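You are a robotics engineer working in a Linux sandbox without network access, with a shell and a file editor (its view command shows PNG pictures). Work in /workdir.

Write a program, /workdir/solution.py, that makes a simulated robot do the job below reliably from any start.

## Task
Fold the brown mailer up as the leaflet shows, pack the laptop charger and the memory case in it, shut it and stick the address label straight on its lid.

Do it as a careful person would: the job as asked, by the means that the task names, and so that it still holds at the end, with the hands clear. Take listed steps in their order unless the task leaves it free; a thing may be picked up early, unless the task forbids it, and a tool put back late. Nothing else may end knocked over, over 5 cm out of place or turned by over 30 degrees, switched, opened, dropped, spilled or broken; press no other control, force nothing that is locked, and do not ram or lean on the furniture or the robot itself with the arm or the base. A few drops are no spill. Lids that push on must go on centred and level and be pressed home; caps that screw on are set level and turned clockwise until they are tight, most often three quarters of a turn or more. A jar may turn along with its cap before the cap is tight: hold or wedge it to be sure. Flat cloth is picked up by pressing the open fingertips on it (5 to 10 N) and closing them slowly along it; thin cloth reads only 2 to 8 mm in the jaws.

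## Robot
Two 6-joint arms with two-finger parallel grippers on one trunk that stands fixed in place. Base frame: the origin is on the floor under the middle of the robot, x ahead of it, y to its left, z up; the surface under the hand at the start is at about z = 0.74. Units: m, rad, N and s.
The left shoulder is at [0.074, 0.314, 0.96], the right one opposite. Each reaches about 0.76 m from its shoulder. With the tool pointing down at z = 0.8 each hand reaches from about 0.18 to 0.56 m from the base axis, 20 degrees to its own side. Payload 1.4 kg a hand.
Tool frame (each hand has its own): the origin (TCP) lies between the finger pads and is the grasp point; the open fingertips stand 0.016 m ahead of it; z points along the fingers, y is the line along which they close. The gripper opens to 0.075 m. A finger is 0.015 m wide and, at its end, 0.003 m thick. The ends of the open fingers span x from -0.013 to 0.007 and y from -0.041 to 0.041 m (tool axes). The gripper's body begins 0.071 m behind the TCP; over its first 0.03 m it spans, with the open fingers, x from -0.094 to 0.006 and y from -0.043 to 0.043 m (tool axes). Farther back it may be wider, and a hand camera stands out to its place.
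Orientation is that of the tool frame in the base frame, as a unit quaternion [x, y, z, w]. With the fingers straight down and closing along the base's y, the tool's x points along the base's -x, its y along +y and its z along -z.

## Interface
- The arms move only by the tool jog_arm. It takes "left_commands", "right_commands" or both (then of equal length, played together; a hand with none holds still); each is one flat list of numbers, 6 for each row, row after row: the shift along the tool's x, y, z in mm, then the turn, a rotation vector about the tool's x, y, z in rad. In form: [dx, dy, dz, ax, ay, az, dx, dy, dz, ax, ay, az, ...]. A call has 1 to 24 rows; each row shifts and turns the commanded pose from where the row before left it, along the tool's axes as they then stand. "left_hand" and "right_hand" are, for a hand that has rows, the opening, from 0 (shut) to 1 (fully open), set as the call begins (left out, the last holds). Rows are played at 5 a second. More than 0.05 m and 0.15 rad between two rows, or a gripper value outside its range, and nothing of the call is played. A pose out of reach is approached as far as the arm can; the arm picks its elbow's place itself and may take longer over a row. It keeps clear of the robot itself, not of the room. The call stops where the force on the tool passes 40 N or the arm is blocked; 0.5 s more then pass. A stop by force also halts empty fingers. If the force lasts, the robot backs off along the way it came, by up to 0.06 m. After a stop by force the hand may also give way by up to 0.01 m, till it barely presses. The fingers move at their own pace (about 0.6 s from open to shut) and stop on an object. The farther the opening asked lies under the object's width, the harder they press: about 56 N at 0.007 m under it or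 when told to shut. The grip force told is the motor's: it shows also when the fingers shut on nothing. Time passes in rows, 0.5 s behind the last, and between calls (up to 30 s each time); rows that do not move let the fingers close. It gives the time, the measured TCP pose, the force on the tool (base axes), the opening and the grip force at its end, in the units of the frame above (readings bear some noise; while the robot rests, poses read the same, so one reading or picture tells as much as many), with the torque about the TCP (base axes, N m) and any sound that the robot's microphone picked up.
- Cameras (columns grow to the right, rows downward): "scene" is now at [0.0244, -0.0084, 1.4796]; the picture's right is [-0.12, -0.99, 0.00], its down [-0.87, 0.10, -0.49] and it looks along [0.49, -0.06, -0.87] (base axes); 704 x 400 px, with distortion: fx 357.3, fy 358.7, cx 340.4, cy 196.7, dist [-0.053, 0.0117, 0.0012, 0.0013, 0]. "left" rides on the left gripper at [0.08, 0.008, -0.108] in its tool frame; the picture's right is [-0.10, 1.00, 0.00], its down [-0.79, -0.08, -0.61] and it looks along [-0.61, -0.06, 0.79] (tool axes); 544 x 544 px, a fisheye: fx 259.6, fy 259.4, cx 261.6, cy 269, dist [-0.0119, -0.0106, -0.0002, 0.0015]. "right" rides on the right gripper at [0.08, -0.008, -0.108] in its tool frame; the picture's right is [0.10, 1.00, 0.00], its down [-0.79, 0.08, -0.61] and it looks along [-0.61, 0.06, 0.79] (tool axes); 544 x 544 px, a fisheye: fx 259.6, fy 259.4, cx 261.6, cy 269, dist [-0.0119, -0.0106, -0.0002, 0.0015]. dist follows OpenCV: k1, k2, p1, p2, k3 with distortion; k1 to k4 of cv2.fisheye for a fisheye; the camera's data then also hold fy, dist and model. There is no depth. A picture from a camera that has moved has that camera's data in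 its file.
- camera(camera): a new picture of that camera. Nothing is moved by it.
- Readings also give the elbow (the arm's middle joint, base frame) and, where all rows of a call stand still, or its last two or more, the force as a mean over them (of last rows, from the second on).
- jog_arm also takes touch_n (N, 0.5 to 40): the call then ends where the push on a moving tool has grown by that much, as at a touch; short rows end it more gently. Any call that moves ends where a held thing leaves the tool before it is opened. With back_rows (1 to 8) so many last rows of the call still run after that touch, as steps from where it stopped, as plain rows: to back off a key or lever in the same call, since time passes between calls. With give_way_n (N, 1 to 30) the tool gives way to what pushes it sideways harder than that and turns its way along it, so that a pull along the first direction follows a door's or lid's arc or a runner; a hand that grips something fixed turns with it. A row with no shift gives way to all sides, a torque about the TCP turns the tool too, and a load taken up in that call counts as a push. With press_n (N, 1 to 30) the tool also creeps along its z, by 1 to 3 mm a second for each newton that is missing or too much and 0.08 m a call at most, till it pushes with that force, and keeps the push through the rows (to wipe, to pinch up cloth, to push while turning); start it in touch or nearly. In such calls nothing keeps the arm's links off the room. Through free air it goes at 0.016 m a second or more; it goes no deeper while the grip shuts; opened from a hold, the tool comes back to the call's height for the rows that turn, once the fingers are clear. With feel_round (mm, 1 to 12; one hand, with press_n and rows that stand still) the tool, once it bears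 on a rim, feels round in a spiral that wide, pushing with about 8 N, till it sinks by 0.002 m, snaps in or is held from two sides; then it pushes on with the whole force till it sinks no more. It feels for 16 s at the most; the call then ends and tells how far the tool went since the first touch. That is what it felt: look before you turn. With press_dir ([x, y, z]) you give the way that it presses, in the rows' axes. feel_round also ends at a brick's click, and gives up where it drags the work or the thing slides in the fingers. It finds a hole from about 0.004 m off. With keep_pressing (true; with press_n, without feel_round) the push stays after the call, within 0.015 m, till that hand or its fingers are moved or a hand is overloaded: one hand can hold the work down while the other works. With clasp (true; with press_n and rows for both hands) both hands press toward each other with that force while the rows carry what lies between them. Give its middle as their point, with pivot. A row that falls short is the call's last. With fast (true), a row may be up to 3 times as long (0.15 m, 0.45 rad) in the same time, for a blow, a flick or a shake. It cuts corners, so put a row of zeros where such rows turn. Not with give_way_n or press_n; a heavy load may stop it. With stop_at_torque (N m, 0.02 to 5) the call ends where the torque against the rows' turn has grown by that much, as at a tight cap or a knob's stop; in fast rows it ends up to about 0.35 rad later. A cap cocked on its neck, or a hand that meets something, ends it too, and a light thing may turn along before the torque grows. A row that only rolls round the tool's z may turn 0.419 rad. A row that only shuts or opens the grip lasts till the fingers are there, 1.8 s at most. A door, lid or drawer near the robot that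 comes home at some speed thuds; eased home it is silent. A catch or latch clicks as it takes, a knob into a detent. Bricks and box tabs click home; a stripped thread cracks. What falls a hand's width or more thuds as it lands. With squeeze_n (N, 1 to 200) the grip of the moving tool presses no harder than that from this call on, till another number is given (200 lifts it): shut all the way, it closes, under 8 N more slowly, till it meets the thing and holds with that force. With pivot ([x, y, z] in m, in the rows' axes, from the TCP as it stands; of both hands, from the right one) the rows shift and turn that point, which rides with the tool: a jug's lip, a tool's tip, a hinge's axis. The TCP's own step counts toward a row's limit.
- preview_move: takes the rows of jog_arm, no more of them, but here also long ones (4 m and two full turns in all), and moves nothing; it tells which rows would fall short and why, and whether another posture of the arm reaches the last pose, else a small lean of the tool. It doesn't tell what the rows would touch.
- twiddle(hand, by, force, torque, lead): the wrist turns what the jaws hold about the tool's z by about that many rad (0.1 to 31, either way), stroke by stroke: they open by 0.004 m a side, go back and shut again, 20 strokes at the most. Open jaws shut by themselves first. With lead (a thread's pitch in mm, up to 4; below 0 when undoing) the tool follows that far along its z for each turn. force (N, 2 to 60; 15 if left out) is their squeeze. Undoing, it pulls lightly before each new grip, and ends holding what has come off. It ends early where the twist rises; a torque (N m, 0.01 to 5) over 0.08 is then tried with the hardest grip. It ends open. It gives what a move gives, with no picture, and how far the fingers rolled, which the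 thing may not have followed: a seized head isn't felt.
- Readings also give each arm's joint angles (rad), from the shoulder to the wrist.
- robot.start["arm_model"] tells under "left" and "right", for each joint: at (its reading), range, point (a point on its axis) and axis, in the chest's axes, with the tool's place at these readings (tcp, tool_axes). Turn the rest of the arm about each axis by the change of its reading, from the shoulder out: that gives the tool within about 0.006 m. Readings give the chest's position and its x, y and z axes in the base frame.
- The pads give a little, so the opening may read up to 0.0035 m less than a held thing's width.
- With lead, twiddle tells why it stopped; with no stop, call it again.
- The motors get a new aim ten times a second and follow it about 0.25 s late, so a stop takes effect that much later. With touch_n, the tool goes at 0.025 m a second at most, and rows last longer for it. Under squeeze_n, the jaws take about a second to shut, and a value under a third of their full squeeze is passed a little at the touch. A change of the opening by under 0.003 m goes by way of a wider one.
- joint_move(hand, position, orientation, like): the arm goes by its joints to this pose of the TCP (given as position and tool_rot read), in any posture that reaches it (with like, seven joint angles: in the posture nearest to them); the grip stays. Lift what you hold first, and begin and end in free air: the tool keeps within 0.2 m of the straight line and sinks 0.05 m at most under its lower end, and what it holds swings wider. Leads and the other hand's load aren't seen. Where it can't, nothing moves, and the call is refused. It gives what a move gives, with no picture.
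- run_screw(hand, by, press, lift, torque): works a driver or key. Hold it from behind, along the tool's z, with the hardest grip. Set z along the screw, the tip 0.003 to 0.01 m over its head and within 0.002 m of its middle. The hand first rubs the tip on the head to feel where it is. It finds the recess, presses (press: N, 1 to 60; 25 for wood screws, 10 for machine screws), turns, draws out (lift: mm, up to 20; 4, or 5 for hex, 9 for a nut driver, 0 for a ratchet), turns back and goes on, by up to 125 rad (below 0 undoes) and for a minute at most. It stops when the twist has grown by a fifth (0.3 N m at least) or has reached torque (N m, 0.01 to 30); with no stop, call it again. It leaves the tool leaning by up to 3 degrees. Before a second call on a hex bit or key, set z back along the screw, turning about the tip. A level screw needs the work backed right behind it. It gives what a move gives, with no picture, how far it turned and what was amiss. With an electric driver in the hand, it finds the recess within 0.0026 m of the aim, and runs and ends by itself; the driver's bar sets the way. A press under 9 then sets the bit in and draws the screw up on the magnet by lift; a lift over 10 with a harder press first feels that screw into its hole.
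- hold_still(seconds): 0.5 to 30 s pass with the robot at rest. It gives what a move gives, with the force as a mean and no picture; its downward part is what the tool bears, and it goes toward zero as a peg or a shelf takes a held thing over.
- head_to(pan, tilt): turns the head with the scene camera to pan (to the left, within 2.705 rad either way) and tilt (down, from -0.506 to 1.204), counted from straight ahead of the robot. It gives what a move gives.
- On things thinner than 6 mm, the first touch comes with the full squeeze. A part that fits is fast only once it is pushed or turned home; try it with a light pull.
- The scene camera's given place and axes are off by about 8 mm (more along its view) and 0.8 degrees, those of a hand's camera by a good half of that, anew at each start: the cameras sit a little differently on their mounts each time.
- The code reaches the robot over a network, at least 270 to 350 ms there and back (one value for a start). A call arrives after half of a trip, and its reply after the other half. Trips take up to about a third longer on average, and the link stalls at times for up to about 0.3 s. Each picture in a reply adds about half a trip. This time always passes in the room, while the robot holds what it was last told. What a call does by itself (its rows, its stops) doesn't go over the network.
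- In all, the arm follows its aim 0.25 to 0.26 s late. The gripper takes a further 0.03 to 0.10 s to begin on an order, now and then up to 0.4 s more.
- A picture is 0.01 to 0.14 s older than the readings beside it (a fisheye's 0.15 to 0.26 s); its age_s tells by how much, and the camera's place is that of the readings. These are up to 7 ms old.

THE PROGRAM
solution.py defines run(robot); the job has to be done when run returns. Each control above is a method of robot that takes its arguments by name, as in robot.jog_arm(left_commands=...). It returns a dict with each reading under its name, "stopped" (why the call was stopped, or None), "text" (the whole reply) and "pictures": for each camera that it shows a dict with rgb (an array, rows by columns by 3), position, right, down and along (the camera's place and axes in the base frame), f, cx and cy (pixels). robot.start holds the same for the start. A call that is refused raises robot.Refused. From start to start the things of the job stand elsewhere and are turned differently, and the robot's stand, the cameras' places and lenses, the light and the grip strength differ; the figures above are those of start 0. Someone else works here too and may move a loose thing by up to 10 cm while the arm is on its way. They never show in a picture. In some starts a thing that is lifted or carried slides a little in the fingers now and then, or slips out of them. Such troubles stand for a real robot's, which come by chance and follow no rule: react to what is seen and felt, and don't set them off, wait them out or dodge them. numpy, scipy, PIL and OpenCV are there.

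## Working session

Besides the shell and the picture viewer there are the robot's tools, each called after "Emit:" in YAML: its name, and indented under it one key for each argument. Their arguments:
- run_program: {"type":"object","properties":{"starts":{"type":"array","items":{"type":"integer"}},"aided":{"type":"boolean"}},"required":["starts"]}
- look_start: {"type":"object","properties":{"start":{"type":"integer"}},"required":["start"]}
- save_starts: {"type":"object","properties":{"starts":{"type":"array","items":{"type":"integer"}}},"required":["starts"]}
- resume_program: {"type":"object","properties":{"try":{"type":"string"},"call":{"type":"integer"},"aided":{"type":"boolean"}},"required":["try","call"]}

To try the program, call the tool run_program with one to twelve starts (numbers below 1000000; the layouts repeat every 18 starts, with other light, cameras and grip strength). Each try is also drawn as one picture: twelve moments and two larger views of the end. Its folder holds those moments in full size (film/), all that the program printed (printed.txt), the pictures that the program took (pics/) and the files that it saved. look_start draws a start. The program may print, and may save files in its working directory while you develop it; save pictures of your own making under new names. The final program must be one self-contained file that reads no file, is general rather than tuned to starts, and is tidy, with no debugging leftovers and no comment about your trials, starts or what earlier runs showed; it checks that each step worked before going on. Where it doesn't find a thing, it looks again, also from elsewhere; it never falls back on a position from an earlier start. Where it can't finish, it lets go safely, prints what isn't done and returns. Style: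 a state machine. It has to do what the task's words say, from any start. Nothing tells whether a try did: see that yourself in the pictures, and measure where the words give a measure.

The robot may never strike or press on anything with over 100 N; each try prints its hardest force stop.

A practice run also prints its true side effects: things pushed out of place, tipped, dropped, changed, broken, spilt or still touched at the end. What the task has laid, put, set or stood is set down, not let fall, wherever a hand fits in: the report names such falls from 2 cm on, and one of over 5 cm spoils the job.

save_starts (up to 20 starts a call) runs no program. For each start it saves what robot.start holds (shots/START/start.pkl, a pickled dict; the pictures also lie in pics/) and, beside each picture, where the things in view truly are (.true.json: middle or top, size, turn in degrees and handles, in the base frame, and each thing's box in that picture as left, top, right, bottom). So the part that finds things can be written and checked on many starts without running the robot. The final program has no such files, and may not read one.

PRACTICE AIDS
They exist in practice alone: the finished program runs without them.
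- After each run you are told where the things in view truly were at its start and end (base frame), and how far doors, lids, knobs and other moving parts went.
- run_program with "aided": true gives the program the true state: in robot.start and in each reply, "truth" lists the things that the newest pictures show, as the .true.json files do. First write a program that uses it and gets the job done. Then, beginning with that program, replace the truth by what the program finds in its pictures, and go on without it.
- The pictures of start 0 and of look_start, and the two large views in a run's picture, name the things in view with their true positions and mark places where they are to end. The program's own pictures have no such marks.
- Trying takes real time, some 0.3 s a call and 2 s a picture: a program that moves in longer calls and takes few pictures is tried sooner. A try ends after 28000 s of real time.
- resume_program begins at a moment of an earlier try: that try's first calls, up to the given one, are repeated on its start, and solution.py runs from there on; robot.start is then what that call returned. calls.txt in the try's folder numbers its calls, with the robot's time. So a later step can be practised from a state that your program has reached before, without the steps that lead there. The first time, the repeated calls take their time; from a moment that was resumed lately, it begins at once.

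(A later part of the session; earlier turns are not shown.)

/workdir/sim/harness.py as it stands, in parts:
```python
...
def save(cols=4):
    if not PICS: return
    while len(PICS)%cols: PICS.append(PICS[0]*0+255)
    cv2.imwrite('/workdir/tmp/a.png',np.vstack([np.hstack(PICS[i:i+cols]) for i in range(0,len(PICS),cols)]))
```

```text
  489 s: raising the front wall
  489 s: turning the ears in
  549 s: turning the ears in
  549 s: rolling the side walls
  615 s: turning the ears in
  615 s: rolling the side walls
  678 s: turning the ears in
  719 s: turning the ears in
  719 s: rolling the side walls
  784 s: turning the ears in
  784 s: packing the charger and the memory case
  810 s: packing the charger and the memory case
  837 s: packing the charger and the memory case
  841 s: folding the lid's wings
  889 s: folding the lid's wings
  956 s: folding the lid's wings
  956 s: folding the tuck flap
  998 s: folding the tuck flap
  998 s: shutting the lid
 1050 s: shutting the lid
 1050 s: taking the label
 1070 s: taking the label
 1101 s: sticking the label on
 1138 s: rubbing the label down
The mailer is folded, packed, shut and labelled.

start 225: the program ran to its end; ended at 1169 s after 503 calls; force stops 0; side effects: none; picture: runs/081_start225/film.png
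truly, at the start (base frame, m): brown mailer middle [0.329, -0.032, 0.741], turned -98.0 degrees; laptop charger middle [0.198, 0.213, 0.751], turned -81.0 degrees; brown mailer inside top [0.332, -0.033, 0.743], turned -98.0 degrees; memory case middle [0.336, 0.338, 0.748], turned -9.0 degrees; address label middle [0.417, -0.379, 0.815], turned -112.0 degrees; brown mailer right outer wall middle [0.31, -0.161, 0.742], turned to -0.0 degrees (shut 90.0, open 0.0); brown mailer right wall top middle [0.305, -0.195, 0.742], turned to 0.0 degrees (shut 90.0, open 0.0); brown mailer right front ear middle [0.22, -0.14, 0.742], turned to -0.0 degrees (shut 90.0, open 0.0); brown mailer right inner wall middle [0.3, -0.229, 0.741], turned to 0.0 degrees (shut 90.0, open 0.0); brown mailer right back ear middle [0.402, -0.166, 0.741], turned to 0.0 degrees (shut 90.0, open 0.0); brown mailer front wall middle [0.237, -0.019, 0.742], turned to 0.0 degrees (shut 90.0, open 0.0); brown mailer left inner wall middle [0.357, 0.165, 0.741], turned to 0.0 degrees (shut 90.0, open 0.0); brown mailer back wall middle [0.421, -0.045, 0.741], turned to 0.0 degrees (shut 90.0, open 0.0); brown mailer left wall top middle [0.352, 0.131, 0.741], turned to 0.0 degrees (shut 90.0, open 0.0); brown mailer left front ear middle [0.255, 0.102, 0.742], turned to -0.0 degrees (shut 90.0, open 0.0); brown mailer left outer wall middle [0.347, 0.097, 0.741], turned to -0.0 degrees (shut 90.0, open 0.0)
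truly, at the end (base frame, m): brown mailer middle [0.426, 0.025, 0.741], turned -75.0 degrees; laptop charger middle [0.439, 0.049, 0.754], turned -76.0 degrees; brown mailer inside top [0.43, 0.026, 0.743], turned -75.0 degrees; memory case middle [0.407, -0.011, 0.751], turned -77.0 degrees; address label middle [0.429, 0.008, 0.804], turned -75.0 degrees; red plug middle [0.219, 0.465, 0.745], turned -90.0 degrees; red lead middle [0.37, 0.465, 0.743]; label feeder middle [0.441, -0.388, 0.777], turned -112.0 degrees; yellow plug middle [0.218, 0.575, 0.746], turned -90.0 degrees; yellow lead middle [0.37, 0.575, 0.743]; new keyboard middle [0.36, -0.615, 0.751], turned 0.0 degrees; orange plug middle [0.22, 0.63, 0.744], turned -90.0 degrees; orange lead middle [0.37, 0.628, 0.743]; red plug middle [0.522, 0.465, 0.745], turned -90.0 degrees; brown mailer left wall top middle [0.402, 0.117, 0.805], turned to 79.7 degrees (shut 90.0, open 0.0); yellow plug middle [0.522, 0.575, 0.746], turned -90.0 degrees
truly, parts that move: brown mailer right outer wall turns from 90 (shut) to 0 (open) degrees: -0 at the start, -0.2 to 90.7 on the way, 89.7 at the end; brown mailer right wall top turns from 90 (shut) to 0 (open) degrees: 0 at the start, -1.2 to 80.6 on the way, 78.2 at the end; brown mailer right front ear turns from 90 (shut) to 0 (open) degrees: -0 at the start, -4.9 to 160.5 on the way, 89.5 at the end; brown mailer right inner wall turns from 90 (shut) to 0 (open) degrees: 0 at the start, 0 to 135.9 on the way, 101 at the end; brown mailer right back ear turns from 90 (shut) to 0 (open) degrees: 0 at the start, -0.9 to 158.1 on the way, 89.6 at the end; brown mailer front wall turns from 90 (shut) to 0 (open) degrees: 0 at the start, 0 to 137.2 on the way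, 83.8 at the end; brown mailer left inner wall turns from 90 (shut) to 0 (open) degrees: 0 at the start, 0 to 125.7 on the way, 99.6 at the end; brown mailer back wall turns from 90 (shut) to 0 (open) degrees: 0 at the start, -0.2 to 139.8 on the way, 90.9 at the end
    0 s: finding the things
    4 s: calibrating the hands
   96 s: laying the items ready
  118 s: laying the items ready
  133 s: laying the items ready
  155 s: laying the items ready
  159 s: creasing the side strips
  196 s: creasing the side strips
  212 s: creasing the side strips
  230 s: creasing the side strips
  247 s: creasing the side strips
  247 s: creasing the left wing
  268 s: creasing the left wing
  268 s: creasing the front wall
  308 s: creasing the front wall
  329 s: creasing the front wall
  329 s: raising the back wall
  392 s: raising the back wall
  392 s: raising the front wall
  453 s: raising the front wall
  453 s: turning the ears in
  514 s: turning the ears in
  514 s: rolling the side walls
  583 s: turning the ears in
  643 s: turning the ears in
  643 s: rolling the side walls
  709 s: turning the ears in
  709 s: packing the charger and the memory case
  754 s: packing the charger and the memory case
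  781 s: packing the charger and the memory case
  785 s: folding the lid's wings
  850 s: folding the lid's wings
  918 s: folding the lid's wings
  918 s: folding the tuck flap
  960 s: folding the tuck flap
  960 s: shutting the lid
 1018 s: shutting the lid
 1018 s: taking the label
 1037 s: taking the label
 1065 s: sticking the label on
 1098 s: rubbing the label down
The mailer is folded, packed, shut and labelled.

start 228: the program ran to its end; ended at 1108 s after 479 calls; force stops 0; side effects: none; picture: runs/081_start228/film.png
truly, at the start (base frame, m): brown mailer middle [0.325, -0.125, 0.741], turned -83.0 degrees; laptop charger middle [0.367, 0.224, 0.751], turned 43.0 degrees; brown mailer inside top [0.329, -0.125, 0.743], turned -83.0 degrees; memory case middle [0.615, 0.172, 0.748], turned 120.0 degrees; address label middle [0.413, -0.418, 0.815], turned -85.0 degrees; brown mailer left inner wall middle [0.302, 0.072, 0.741], turned to 0.0 degrees (shut 90.0, open 0.0); brown mailer left wall top middle [0.306, 0.038, 0.741], turned to 0.0 degrees (shut 90.0, open 0.0); brown mailer left outer wall middle [0.31, 0.004, 0.741], turned to 0.0 degrees (shut 90.0, open 0.0); brown mailer left back ear middle [0.402, 0.007, 0.741], turned to 0.0 degrees (shut 90.0, open 0.0); brown mailer left front ear middle [0.22, -0.015, 0.741], turned to -0.0 degrees (shut 90.0, open 0.0); brown mailer right outer wall middle [0.341, -0.255, 0.741], turned to 0.0 degrees (shut 90.0, open 0.0); brown mailer left lid wing middle [0.496, 0.006, 0.741], turned to 0.0 degrees (shut 90.0, open 0.0); brown mailer right wall top middle [0.345, -0.289, 0.741], turned to 0.0 degrees (shut 90.0, open 0.0); brown mailer right front ear middle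 [0.249, -0.258, 0.741], turned to -0.0 degrees (shut 90.0, open 0.0); brown mailer right inner wall middle [0.349, -0.323, 0.741], turned to 0.0 degrees (shut 90.0, open 0.0); brown mailer right back ear middle [0.431, -0.236, 0.741], turned to 0.0 degrees (shut 90.0, open 0.0)
truly, at the end (base frame, m): brown mailer middle [0.424, 0.029, 0.741], turned -62.0 degrees; laptop charger middle [0.43, 0.058, 0.754], turned -61.0 degrees; brown mailer inside top [0.427, 0.031, 0.743], turned -62.0 degrees; memory case middle [0.416, -0.009, 0.751], turned 119.0 degrees; address label middle [0.433, 0.015, 0.804], turned -62.0 degrees; red plug middle [0.269, 0.415, 0.745], turned -90.0 degrees; yellow plug middle [0.268, 0.525, 0.746], turned -90.0 degrees; label feeder middle [0.438, -0.415, 0.777], turned -85.0 degrees; red lead middle [0.42, 0.415, 0.743]; orange plug middle [0.27, 0.58, 0.744], turned -90.0 degrees; yellow lead middle [0.42, 0.525, 0.743]; orange lead middle [0.42, 0.578, 0.743]; brown mailer left wall top middle [0.38, 0.113, 0.805], turned to 79.6 degrees (shut 90.0, open 0.0); new keyboard middle [0.41, -0.665, 0.751], turned 0.0 degrees; red plug middle [0.572, 0.415, 0.745], turned -90.0 degrees; brown mailer left outer wall middle [0.378, 0.116, 0.773], turned to 89.6 degrees (shut 90.0, open 0.0)
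truly, parts that move: brown mailer left inner wall turns from 90 (shut) to 0 (open) degrees: 0 at the start, -0.1 to 123.4 on the way, 99.5 at the end; brown mailer left wall top turns from 90 (shut) to 0 (open) degrees: 0 at the start, -1 to 80.8 on the way, 79.6 at the end; brown mailer left outer wall turns from 90 (shut) to 0 (open) degrees: 0 at the start, -0.2 to 91.4 on the way, 89.6 at the end; brown mailer left back ear turns from 90 (shut) to 0 (open) degrees: 0 at the start, -9.3 to 152.9 on the way, 89.6 at the end; brown mailer left front ear turns from 90 (shut) to 0 (open) degrees: -0 at the start, -10.9 to 157.6 on the way, 89.5 at the end; brown mailer right outer wall turns from 90 (shut) to 0 (open) degrees: 0 at the start, -0.2 to 90.5 on the way, 89.6 at the end; brown mailer left lid wing turns from 90 (shut) to 0 (open) degrees: 0 at the start, 0 to 172 on the way, 93.8 at the end; brown mailer right wall top turns from 90 (shut) to 0 (open) degrees: 0 at the start, -1.1 to 81.9 on the way, 79.6 at the end
    0 s: finding the things
    4 s: calibrating the hands
   93 s: laying the items ready
  105 s: laying the items ready
  128 s: laying the items ready
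  152 s: laying the items ready
  156 s: creasing the side strips
  211 s: creasing the side strips
  228 s: creasing the side strips
  228 s: creasing the left wing
  248 s: creasing the left wing
  248 s: creasing the front wall
  286 s: creasing the front wall
  306 s: creasing the front wall
  306 s: raising the back wall
  368 s: raising the back wall
  368 s: raising the front wall
  430 s: raising the front wall
  430 s: turning the ears in
  490 s: turning the ears in
  490 s: rolling the side walls
  559 s: turning the ears in
  600 s: turning the ears in
  600 s: rolling the side walls
  653 s: turning the ears in
  653 s: packing the charger and the memory case
  697 s: packing the charger and the memory case
  723 s: packing the charger and the memory case
  727 s: folding the lid's wings
  790 s: folding the lid's wings
  857 s: folding the lid's wings
  857 s: folding the tuck flap
  898 s: folding the tuck flap
  898 s: shutting the lid
  952 s: shutting the lid
  952 s: taking the label
  972 s: taking the label
 1002 s: sticking the label on
 1039 s: rubbing the label down
The mailer is folded, packed, shut and labelled.

start 229: the program ran to its end; ended at 1129 s after 484 calls; force stops 0; side effects: none; picture: runs/081_start229/film.png
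truly, at the start (base frame, m): brown mailer middle [0.391, 0.05, 0.741], turned -77.0 degrees; laptop charger middle [0.37, 0.407, 0.751], turned 101.0 degrees; brown mailer inside top [0.395, 0.051, 0.743], turned -77.0 degrees; memory case middle [0.533, 0.315, 0.748], turned -70.0 degrees; address label middle [0.536, -0.323, 0.815], turned -64.0 degrees; brown mailer left wall top middle [0.354, 0.211, 0.741], turned to 0.0 degrees (shut 90.0, open 0.0); brown mailer right front ear middle [0.328, -0.089, 0.741], turned to -0.0 degrees (shut 90.0, open 0.0); brown mailer left inner wall middle [0.347, 0.245, 0.741], turned to 0.0 degrees (shut 90.0, open 0.0); brown mailer left outer wall middle [0.362, 0.177, 0.741], turned to 0.0 degrees (shut 90.0, open 0.0); brown mailer left front ear middle [0.274, 0.149, 0.741], turned to -0.0 degrees (shut 90.0, open 0.0); brown mailer right outer wall middle [0.419, -0.077, 0.741], turned to 0.0 degrees (shut 90.0, open 0.0); brown mailer right wall top middle [0.427, -0.111, 0.741], turned to 0.0 degrees (shut 90.0, open 0.0); brown mailer left back ear middle [0.453, 0.19, 0.741], turned to 0.0 degrees (shut 90.0, open 0.0); brown mailer right inner wall middle [0.435, -0.144, 0.741], turned to 0.0 degrees (shut 90.0, open 0.0); brown mailer front wall middle [0.3, 0.03, 0.741], turned to 0.0 degrees (shut 90.0, open 0.0); brown mailer right back ear middle [0.507, -0.049, 0.741], turned to 0.0 degrees (shut 90.0, open 0.0)
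truly, at the end (base frame, m): brown mailer middle [0.44, 0.025, 0.741], turned -74.0 degrees; laptop charger middle [0.453, 0.051, 0.754], turned 106.0 degrees; memory case middle [0.425, -0.009, 0.751], turned -73.0 degrees; address label middle [0.446, 0.008, 0.804], turned -73.0 degrees; red plug middle [0.319, 0.565, 0.745], turned -90.0 degrees; new keyboard middle [0.46, -0.515, 0.751], turned 0.0 degrees; red lead middle [0.47, 0.565, 0.743]; yellow plug middle [0.318, 0.675, 0.746], turned -90.0 degrees; label feeder middle [0.56, -0.311, 0.777], turned -64.0 degrees; retaining cap middle [0.481, -0.646, 0.767], turned -90.0 degrees; brown mailer left wall top middle [0.413, 0.117, 0.805], turned to 80.4 degrees (shut 90.0, open 0.0); brown mailer left outer wall middle [0.412, 0.12, 0.773], turned to 89.6 degrees (shut 90.0, open 0.0); brown mailer left inner wall middle [0.414, 0.113, 0.775], turned to 98.9 degrees (shut 90.0, open 0.0); brown mailer left lid wing middle [0.416, 0.108, 0.779], turned to 93.5 degrees (shut 90.0, open 0.0); orange plug middle [0.32, 0.73, 0.744], turned -90.0 degrees; yellow lead middle [0.47, 0.675, 0.743]
truly, parts that move: brown mailer left wall top turns from 90 (shut) to 0 (open) degrees: 0 at the start, -1.1 to 82.2 on the way, 80.4 at the end; brown mailer right front ear turns from 90 (shut) to 0 (open) degrees: -0 at the start, -3.2 to 163.1 on the way, 89.5 at the end; brown mailer left inner wall turns from 90 (shut) to 0 (open) degrees: 0 at the start, 0 to 121.9 on the way, 98.9 at the end; brown mailer left outer wall turns from 90 (shut) to 0 (open) degrees: 0 at the start, -0.2 to 92.4 on the way, 89.6 at the end; brown mailer left front ear turns from 90 (shut) to 0 (open) degrees: -0 at the start, -3.2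 to 153.7 on the way, 89.5 at the end; brown mailer right outer wall turns from 90 (shut) to 0 (open) degrees: 0 at the start, -0.1 to 90.6 on the way, 89.7 at the end; brown mailer right wall top turns from 90 (shut) to 0 (open) degrees: 0 at the start, -1.3 to 81.3 on the way, 79.1 at the end; brown mailer left back ear turns from 90 (shut) to 0 (open) degrees: 0 at the start, -13.3 to 147.7 on the way, 89.6 at the end
    0 s: finding the things
    4 s: calibrating the hands
   95 s: laying the items ready
  118 s: laying the items ready
  141 s: laying the items ready
  145 s: creasing the side strips
  161 s: creasing the side strips
  198 s: creasing the side strips
  198 s: creasing the left wing
  218 s: creasing the left wing
  218 s: creasing the front wall
  256 s: creasing the front wall
  277 s: creasing the front wall
  277 s: raising the back wall
  339 s: raising the back wall
  339 s: raising the front wall
  401 s: raising the front wall
  401 s: turning the ears in
  462 s: turning the ears in
  462 s: rolling the side walls
  530 s: turning the ears in
  572 s: turning the ears in
  572 s: rolling the side walls
  632 s: turning the ears in
  632 s: packing the charger and the memory case
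  678 s: packing the charger and the memory case
  699 s: packing the charger and the memory case
  724 s: packing the charger and the memory case
  728 s: folding the lid's wings
  791 s: folding the lid's wings
  858 s: folding the lid's wings
  858 s: folding the tuck flap
  900 s: folding the tuck flap
  900 s: shutting the lid
  954 s: shutting the lid
  954 s: taking the label
  972 s: taking the label
  993 s: taking the label
 1022 s: sticking the label on
 1059 s: rubbing the label down
The mailer is folded, packed, shut and labelled.

start 231: the program ran to its end; ended at 1114 s after 466 calls; force stops 0; side effects: none; picture: runs/081_start231/film.png
truly, at the start (base frame, m): brown mailer middle [0.346, -0.087, 0.741], turned -104.0 degrees; laptop charger middle [0.339, 0.267, 0.751], turned -154.0 degrees; brown mailer inside top [0.35, -0.088, 0.743], turned -104.0 degrees; memory case middle [0.3, 0.357, 0.748], turned 176.0 degrees; address label middle [0.425, -0.426, 0.815], turned -72.0 degrees; brown mailer left front ear middle [0.286, 0.054, 0.741], turned to -0.0 degrees (shut 90.0, open 0.0); brown mailer left wall top middle [0.386, 0.073, 0.741], turned to 0.0 degrees (shut 90.0, open 0.0); brown mailer front wall middle [0.256, -0.065, 0.741], turned to 0.0 degrees (shut 90.0, open 0.0); brown mailer left inner wall middle [0.394, 0.106, 0.741], turned to 0.0 degrees (shut 90.0, open 0.0); brown mailer left outer wall middle [0.377, 0.039, 0.741], turned to 0.0 degrees (shut 90.0, open 0.0); brown mailer right outer wall middle [0.315, -0.213, 0.741], turned to 0.0 degrees (shut 90.0, open 0.0); brown mailer right front ear middle [0.228, -0.184, 0.741], turned to -0.0 degrees (shut 90.0, open 0.0); brown mailer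 back wall middle [0.437, -0.109, 0.741], turned to -0.0 degrees (shut 90.0, open 0.0); brown mailer right wall top middle [0.307, -0.247, 0.741], turned to 0.0 degrees (shut 90.0, open 0.0); brown mailer right back ear middle [0.406, -0.228, 0.741], turned to 0.0 degrees (shut 90.0, open 0.0); brown mailer right inner wall middle [0.299, -0.281, 0.741], turned to 0.0 degrees (shut 90.0, open 0.0)
truly, at the end (base frame, m): brown mailer middle [0.42, 0.035, 0.741], turned -63.0 degrees; memory case middle [0.412, 0.0, 0.751], turned 120.0 degrees; address label middle [0.427, 0.021, 0.804], turned -64.0 degrees; red plug middle [0.269, 0.465, 0.745], turned -90.0 degrees; label feeder middle [0.45, -0.417, 0.777], turned -72.0 degrees; red lead middle [0.42, 0.465, 0.743]; yellow plug middle [0.268, 0.575, 0.746], turned -90.0 degrees; yellow lead middle [0.42, 0.575, 0.743]; orange plug middle [0.27, 0.63, 0.744], turned -90.0 degrees; new keyboard middle [0.41, -0.615, 0.751], turned 0.0 degrees; orange lead middle [0.42, 0.628, 0.743]; brown mailer left wall top middle [0.377, 0.12, 0.805], turned to 82.3 degrees (shut 90.0, open 0.0); brown mailer left outer wall middle [0.375, 0.123, 0.773], turned to 89.6 degrees (shut 90.0, open 0.0); red plug middle [0.572, 0.465, 0.745], turned -90.0 degrees; brown mailer left inner wall middle [0.378, 0.117, 0.774], turned to 96.9 degrees (shut 90.0, open 0.0); brown mailer left lid wing middle [0.381, 0.112, 0.779], turned to 93.5 degrees (shut 90.0, open 0.0)
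truly, parts that move: brown mailer left front ear turns from 90 (shut) to 0 (open) degrees: -0 at the start, -3.8 to 158 on the way, 89.5 at the end; brown mailer left wall top turns from 90 (shut) to 0 (open) degrees: 0 at the start, -1.2 to 84.7 on the way, 82.3 at the end; brown mailer front wall turns from 90 (shut) to 0 (open) degrees: 0 at the start, 0 to 136.5 on the way, 84.2 at the end; brown mailer left inner wall turns from 90 (shut) to 0 (open) degrees: 0 at the start, 0 to 121.4 on the way, 96.9 at the end; brown mailer left outer wall turns from 90 (shut) to 0 (open) degrees: 0 at the start, -0.1 to 92.5 on the way, 89.6 at the end; brown mailer right outer wall turns from 90 (shut) to 0 (open) degrees: 0 at the start, -0.1 to 90.5 on the way, 89.7 at the end; brown mailer right front ear turns from 90 (shut) to 0 (open) degrees: -0 at the start, -3.8 to 161.2 on the way, 89.5 at the end; brown mailer back wall turns from 90 (shut) to 0 (open) degrees: -0 at the start, -0.4 to 139.8 on the way, 90.8 at the end
    0 s: finding the things
    4 s: calibrating the hands
   96 s: laying the items ready
  120 s: laying the items ready
  144 s: laying the items ready
  148 s: creasing the side strips
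  186 s: creasing the side strips
  222 s: creasing the side strips
  222 s: creasing the left wing
  243 s: creasing the left wing
  243 s: creasing the front wall
  282 s: creasing the front wall
  303 s: creasing the front wall
  303 s: raising the back wall
  366 s: raising the back wall
  366 s: raising the front wall
  429 s: raising the front wall
  429 s: turning the ears in
  489 s: turning the ears in
  489 s: rolling the side walls
  563 s: turning the ears in
  605 s: turning the ears in
  605 s: rolling the side walls
  663 s: turning the ears in
  663 s: packing the charger and the memory case
  689 s: packing the charger and the memory case
  716 s: packing the charger and the memory case
  720 s: folding the lid's wings
  785 s: folding the lid's wings
  853 s: folding the lid's wings
  853 s: folding the tuck flap
  896 s: folding the tuck flap
  896 s: shutting the lid
  952 s: shutting the lid
  952 s: taking the label
  972 s: taking the label
 1004 s: sticking the label on
 1041 s: rubbing the label down
The mailer is folded, packed, shut and labelled.

start 233: the program ran to its end; ended at 1064 s after 466 calls; force stops 0; side effects: none; picture: runs/081_start233/film.png
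truly, at the start (base frame, m): brown mailer middle [0.356, -0.06, 0.741], turned -108.0 degrees; laptop charger middle [0.618, 0.205, 0.751], turned -58.0 degrees; brown mailer inside top [0.359, -0.061, 0.743], turned -108.0 degrees; memory case middle [0.37, 0.271, 0.748], turned -109.0 degrees; address label middle [0.496, -0.39, 0.815], turned -64.0 degrees; red plug middle [0.269, 0.465, 0.745], turned -90.0 degrees; brown mailer right outer wall middle [0.315, -0.183, 0.741], turned to 0.0 degrees (shut 90.0, open 0.0); brown mailer right wall top middle [0.304, -0.216, 0.741], turned to 0.0 degrees (shut 90.0, open 0.0); brown mailer right front ear middle [0.23, -0.147, 0.741], turned to -0.0 degrees (shut 90.0, open 0.0); yellow plug middle [0.268, 0.575, 0.746], turned -90.0 degrees; brown mailer right inner wall middle [0.293, -0.249, 0.741], turned to 0.0 degrees (shut 90.0, open 0.0); red lead middle [0.42, 0.465, 0.743]; brown mailer right back ear middle [0.404, -0.205, 0.741], turned to 0.0 degrees (shut 90.0, open 0.0); brown mailer front wall middle [0.268, -0.03, 0.741], turned to 0.0 degrees (shut 90.0, open 0.0); orange plug middle [0.27, 0.63, 0.744], turned -90.0 degrees; yellow lead middle [0.42, 0.575, 0.743]
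truly, at the end (base frame, m): memory case middle [0.419, -0.022, 0.751], turned 118.0 degrees; address label middle [0.443, -0.003, 0.804], turned -62.0 degrees; red plug middle [0.269, 0.465, 0.745], turned -90.0 degrees; red lead middle [0.42, 0.465, 0.743]; yellow plug middle [0.268, 0.575, 0.746], turned -90.0 degrees; yellow lead middle [0.42, 0.575, 0.743]; orange plug middle [0.27, 0.63, 0.744], turned -90.0 degrees; label feeder middle [0.519, -0.379, 0.777], turned -64.0 degrees; new keyboard middle [0.41, -0.615, 0.751], turned 0.0 degrees; orange lead middle [0.42, 0.628, 0.743]; red plug middle [0.572, 0.465, 0.745], turned -90.0 degrees; brown mailer left wall top middle [0.389, 0.096, 0.805], turned to 79.1 degrees (shut 90.0, open 0.0); brown mailer left outer wall middle [0.388, 0.099, 0.773], turned to 89.7 degrees (shut 90.0, open 0.0); brown mailer left inner wall middle [0.391, 0.093, 0.775], turned to 100.1 degrees (shut 90.0, open 0.0); brown mailer left lid wing middle [0.394, 0.088, 0.779], turned to 92.9 degrees (shut 90.0, open 0.0); yellow plug middle [0.572, 0.575, 0.746], turned -90.0 degrees
truly, parts that move: brown mailer right outer wall turns from 90 (shut) to 0 (open) degrees: 0 at the start, -0.3 to 90.7 on the way, 89.7 at the end; brown mailer right wall top turns from 90 (shut) to 0 (open) degrees: 0 at the start, -0.9 to 80.5 on the way, 78.3 at the end; brown mailer right front ear turns from 90 (shut) to 0 (open) degrees: -0 at the start, -9.9 to 161 on the way, 89.7 at the end; brown mailer right inner wall turns from 90 (shut) to 0 (open) degrees: 0 at the start, 0 to 130.9 on the way, 101 at the end; brown mailer right back ear turns from 90 (shut) to 0 (open) degrees: 0 at the start, -1 to 158.3 on the way, 89.6 at the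 end; brown mailer front wall turns from 90 (shut) to 0 (open) degrees: 0 at the start, 0 to 139.6 on the way, 83.7 at the end; brown mailer left back ear turns from 90 (shut) to 0 (open) degrees: 0 at the start, -11.5 to 152.5 on the way, 89.6 at the end; brown mailer left wall top turns from 90 (shut) to 0 (open) degrees: 0 at the start, -2 to 80.4 on the way, 79.1 at the end
    0 s: finding the things
    4 s: calibrating the hands
   90 s: laying the items ready
  112 s: laying the items ready
  139 s: laying the items ready
  143 s: creasing the side strips
  179 s: creasing the side strips
  195 s: creasing the side strips
  212 s: creasing the side strips
  212 s: creasing the left wing
  231 s: creasing the left wing
  231 s: creasing the front wall
  271 s: creasing the front wall
  291 s: creasing the front wall
  291 s: raising the back wall
  352 s: raising the back wall
  352 s: raising the front wall
  413 s: raising the front wall
  413 s: turning the ears in
  472 s: turning the ears in
  472 s: rolling the side walls
  539 s: turning the ears in
  580 s: turning the ears in
  580 s: rolling the side walls
  635 s: turning the ears in
  635 s: packing the charger and the memory case
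  660 s: packing the charger and the memory case
  685 s: packing the charger and the memory case
  690 s: folding the lid's wings
  750 s: folding the lid's wings
  816 s: folding the lid's wings
  816 s: folding the tuck flap
  858 s: folding the tuck flap
  858 s: shutting the lid
  910 s: shutting the lid
  910 s: taking the label
  929 s: taking the label
  959 s: sticking the label on
  995 s: rubbing the label down
The mailer is folded, packed, shut and labelled.
```

```bash
cd /workdir; cmp solution.py tmp/final3.py && cmp solution.py runs/081_start223/solution.py && echo same; python3 - <<'E'
from PIL import Image, ImageDraw
import glob
S=[223,227,216,217,220,221,224,225,228,229,231,233]
out=Image.new('RGB',(4*400,3*340))
for i,s in enumerate(S):
    f=sorted(glob.glob(f'runs/081_start{s}/pics/*scene.png'))[-1]
    c=Image.open(f).crop((250,130,450,300)).resize((400,340),Image.LANCZOS)
    ImageDraw.Draw(c).text((5,5),str(s),fill=(255,0,0))
    out.paste(c,((i%4)*400,(i//4)*340))
out.save('tmp/ends081.png')
E
```

```text
same
```

View /workdir/tmp/ends081.png

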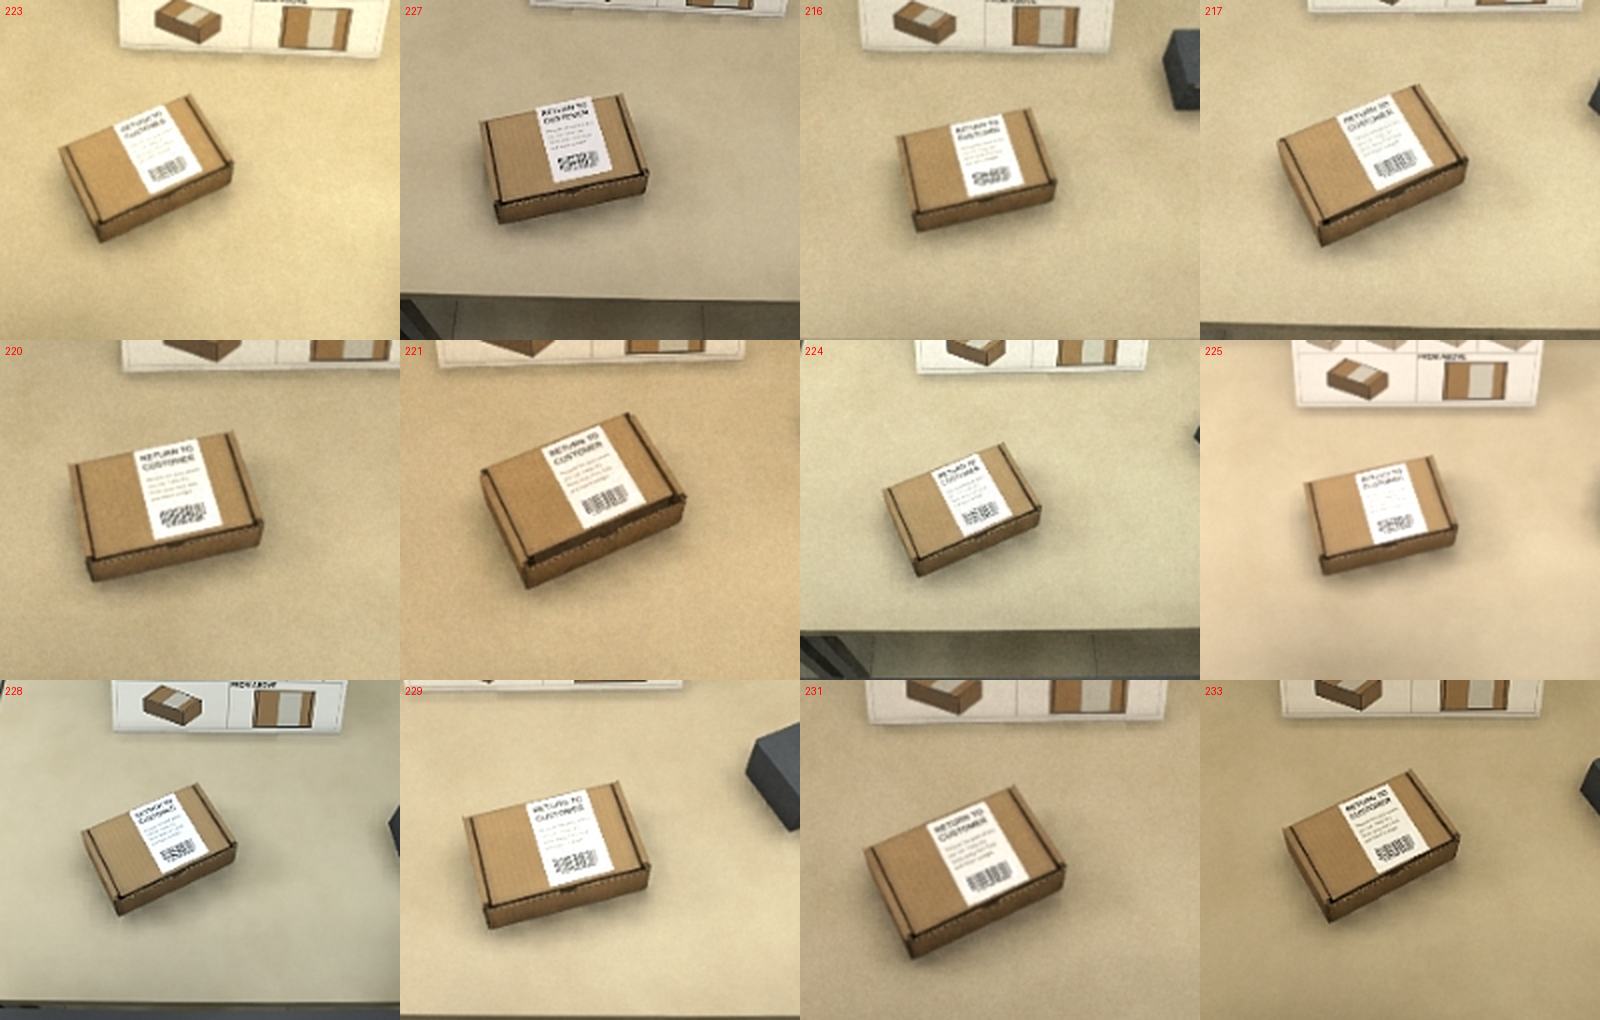

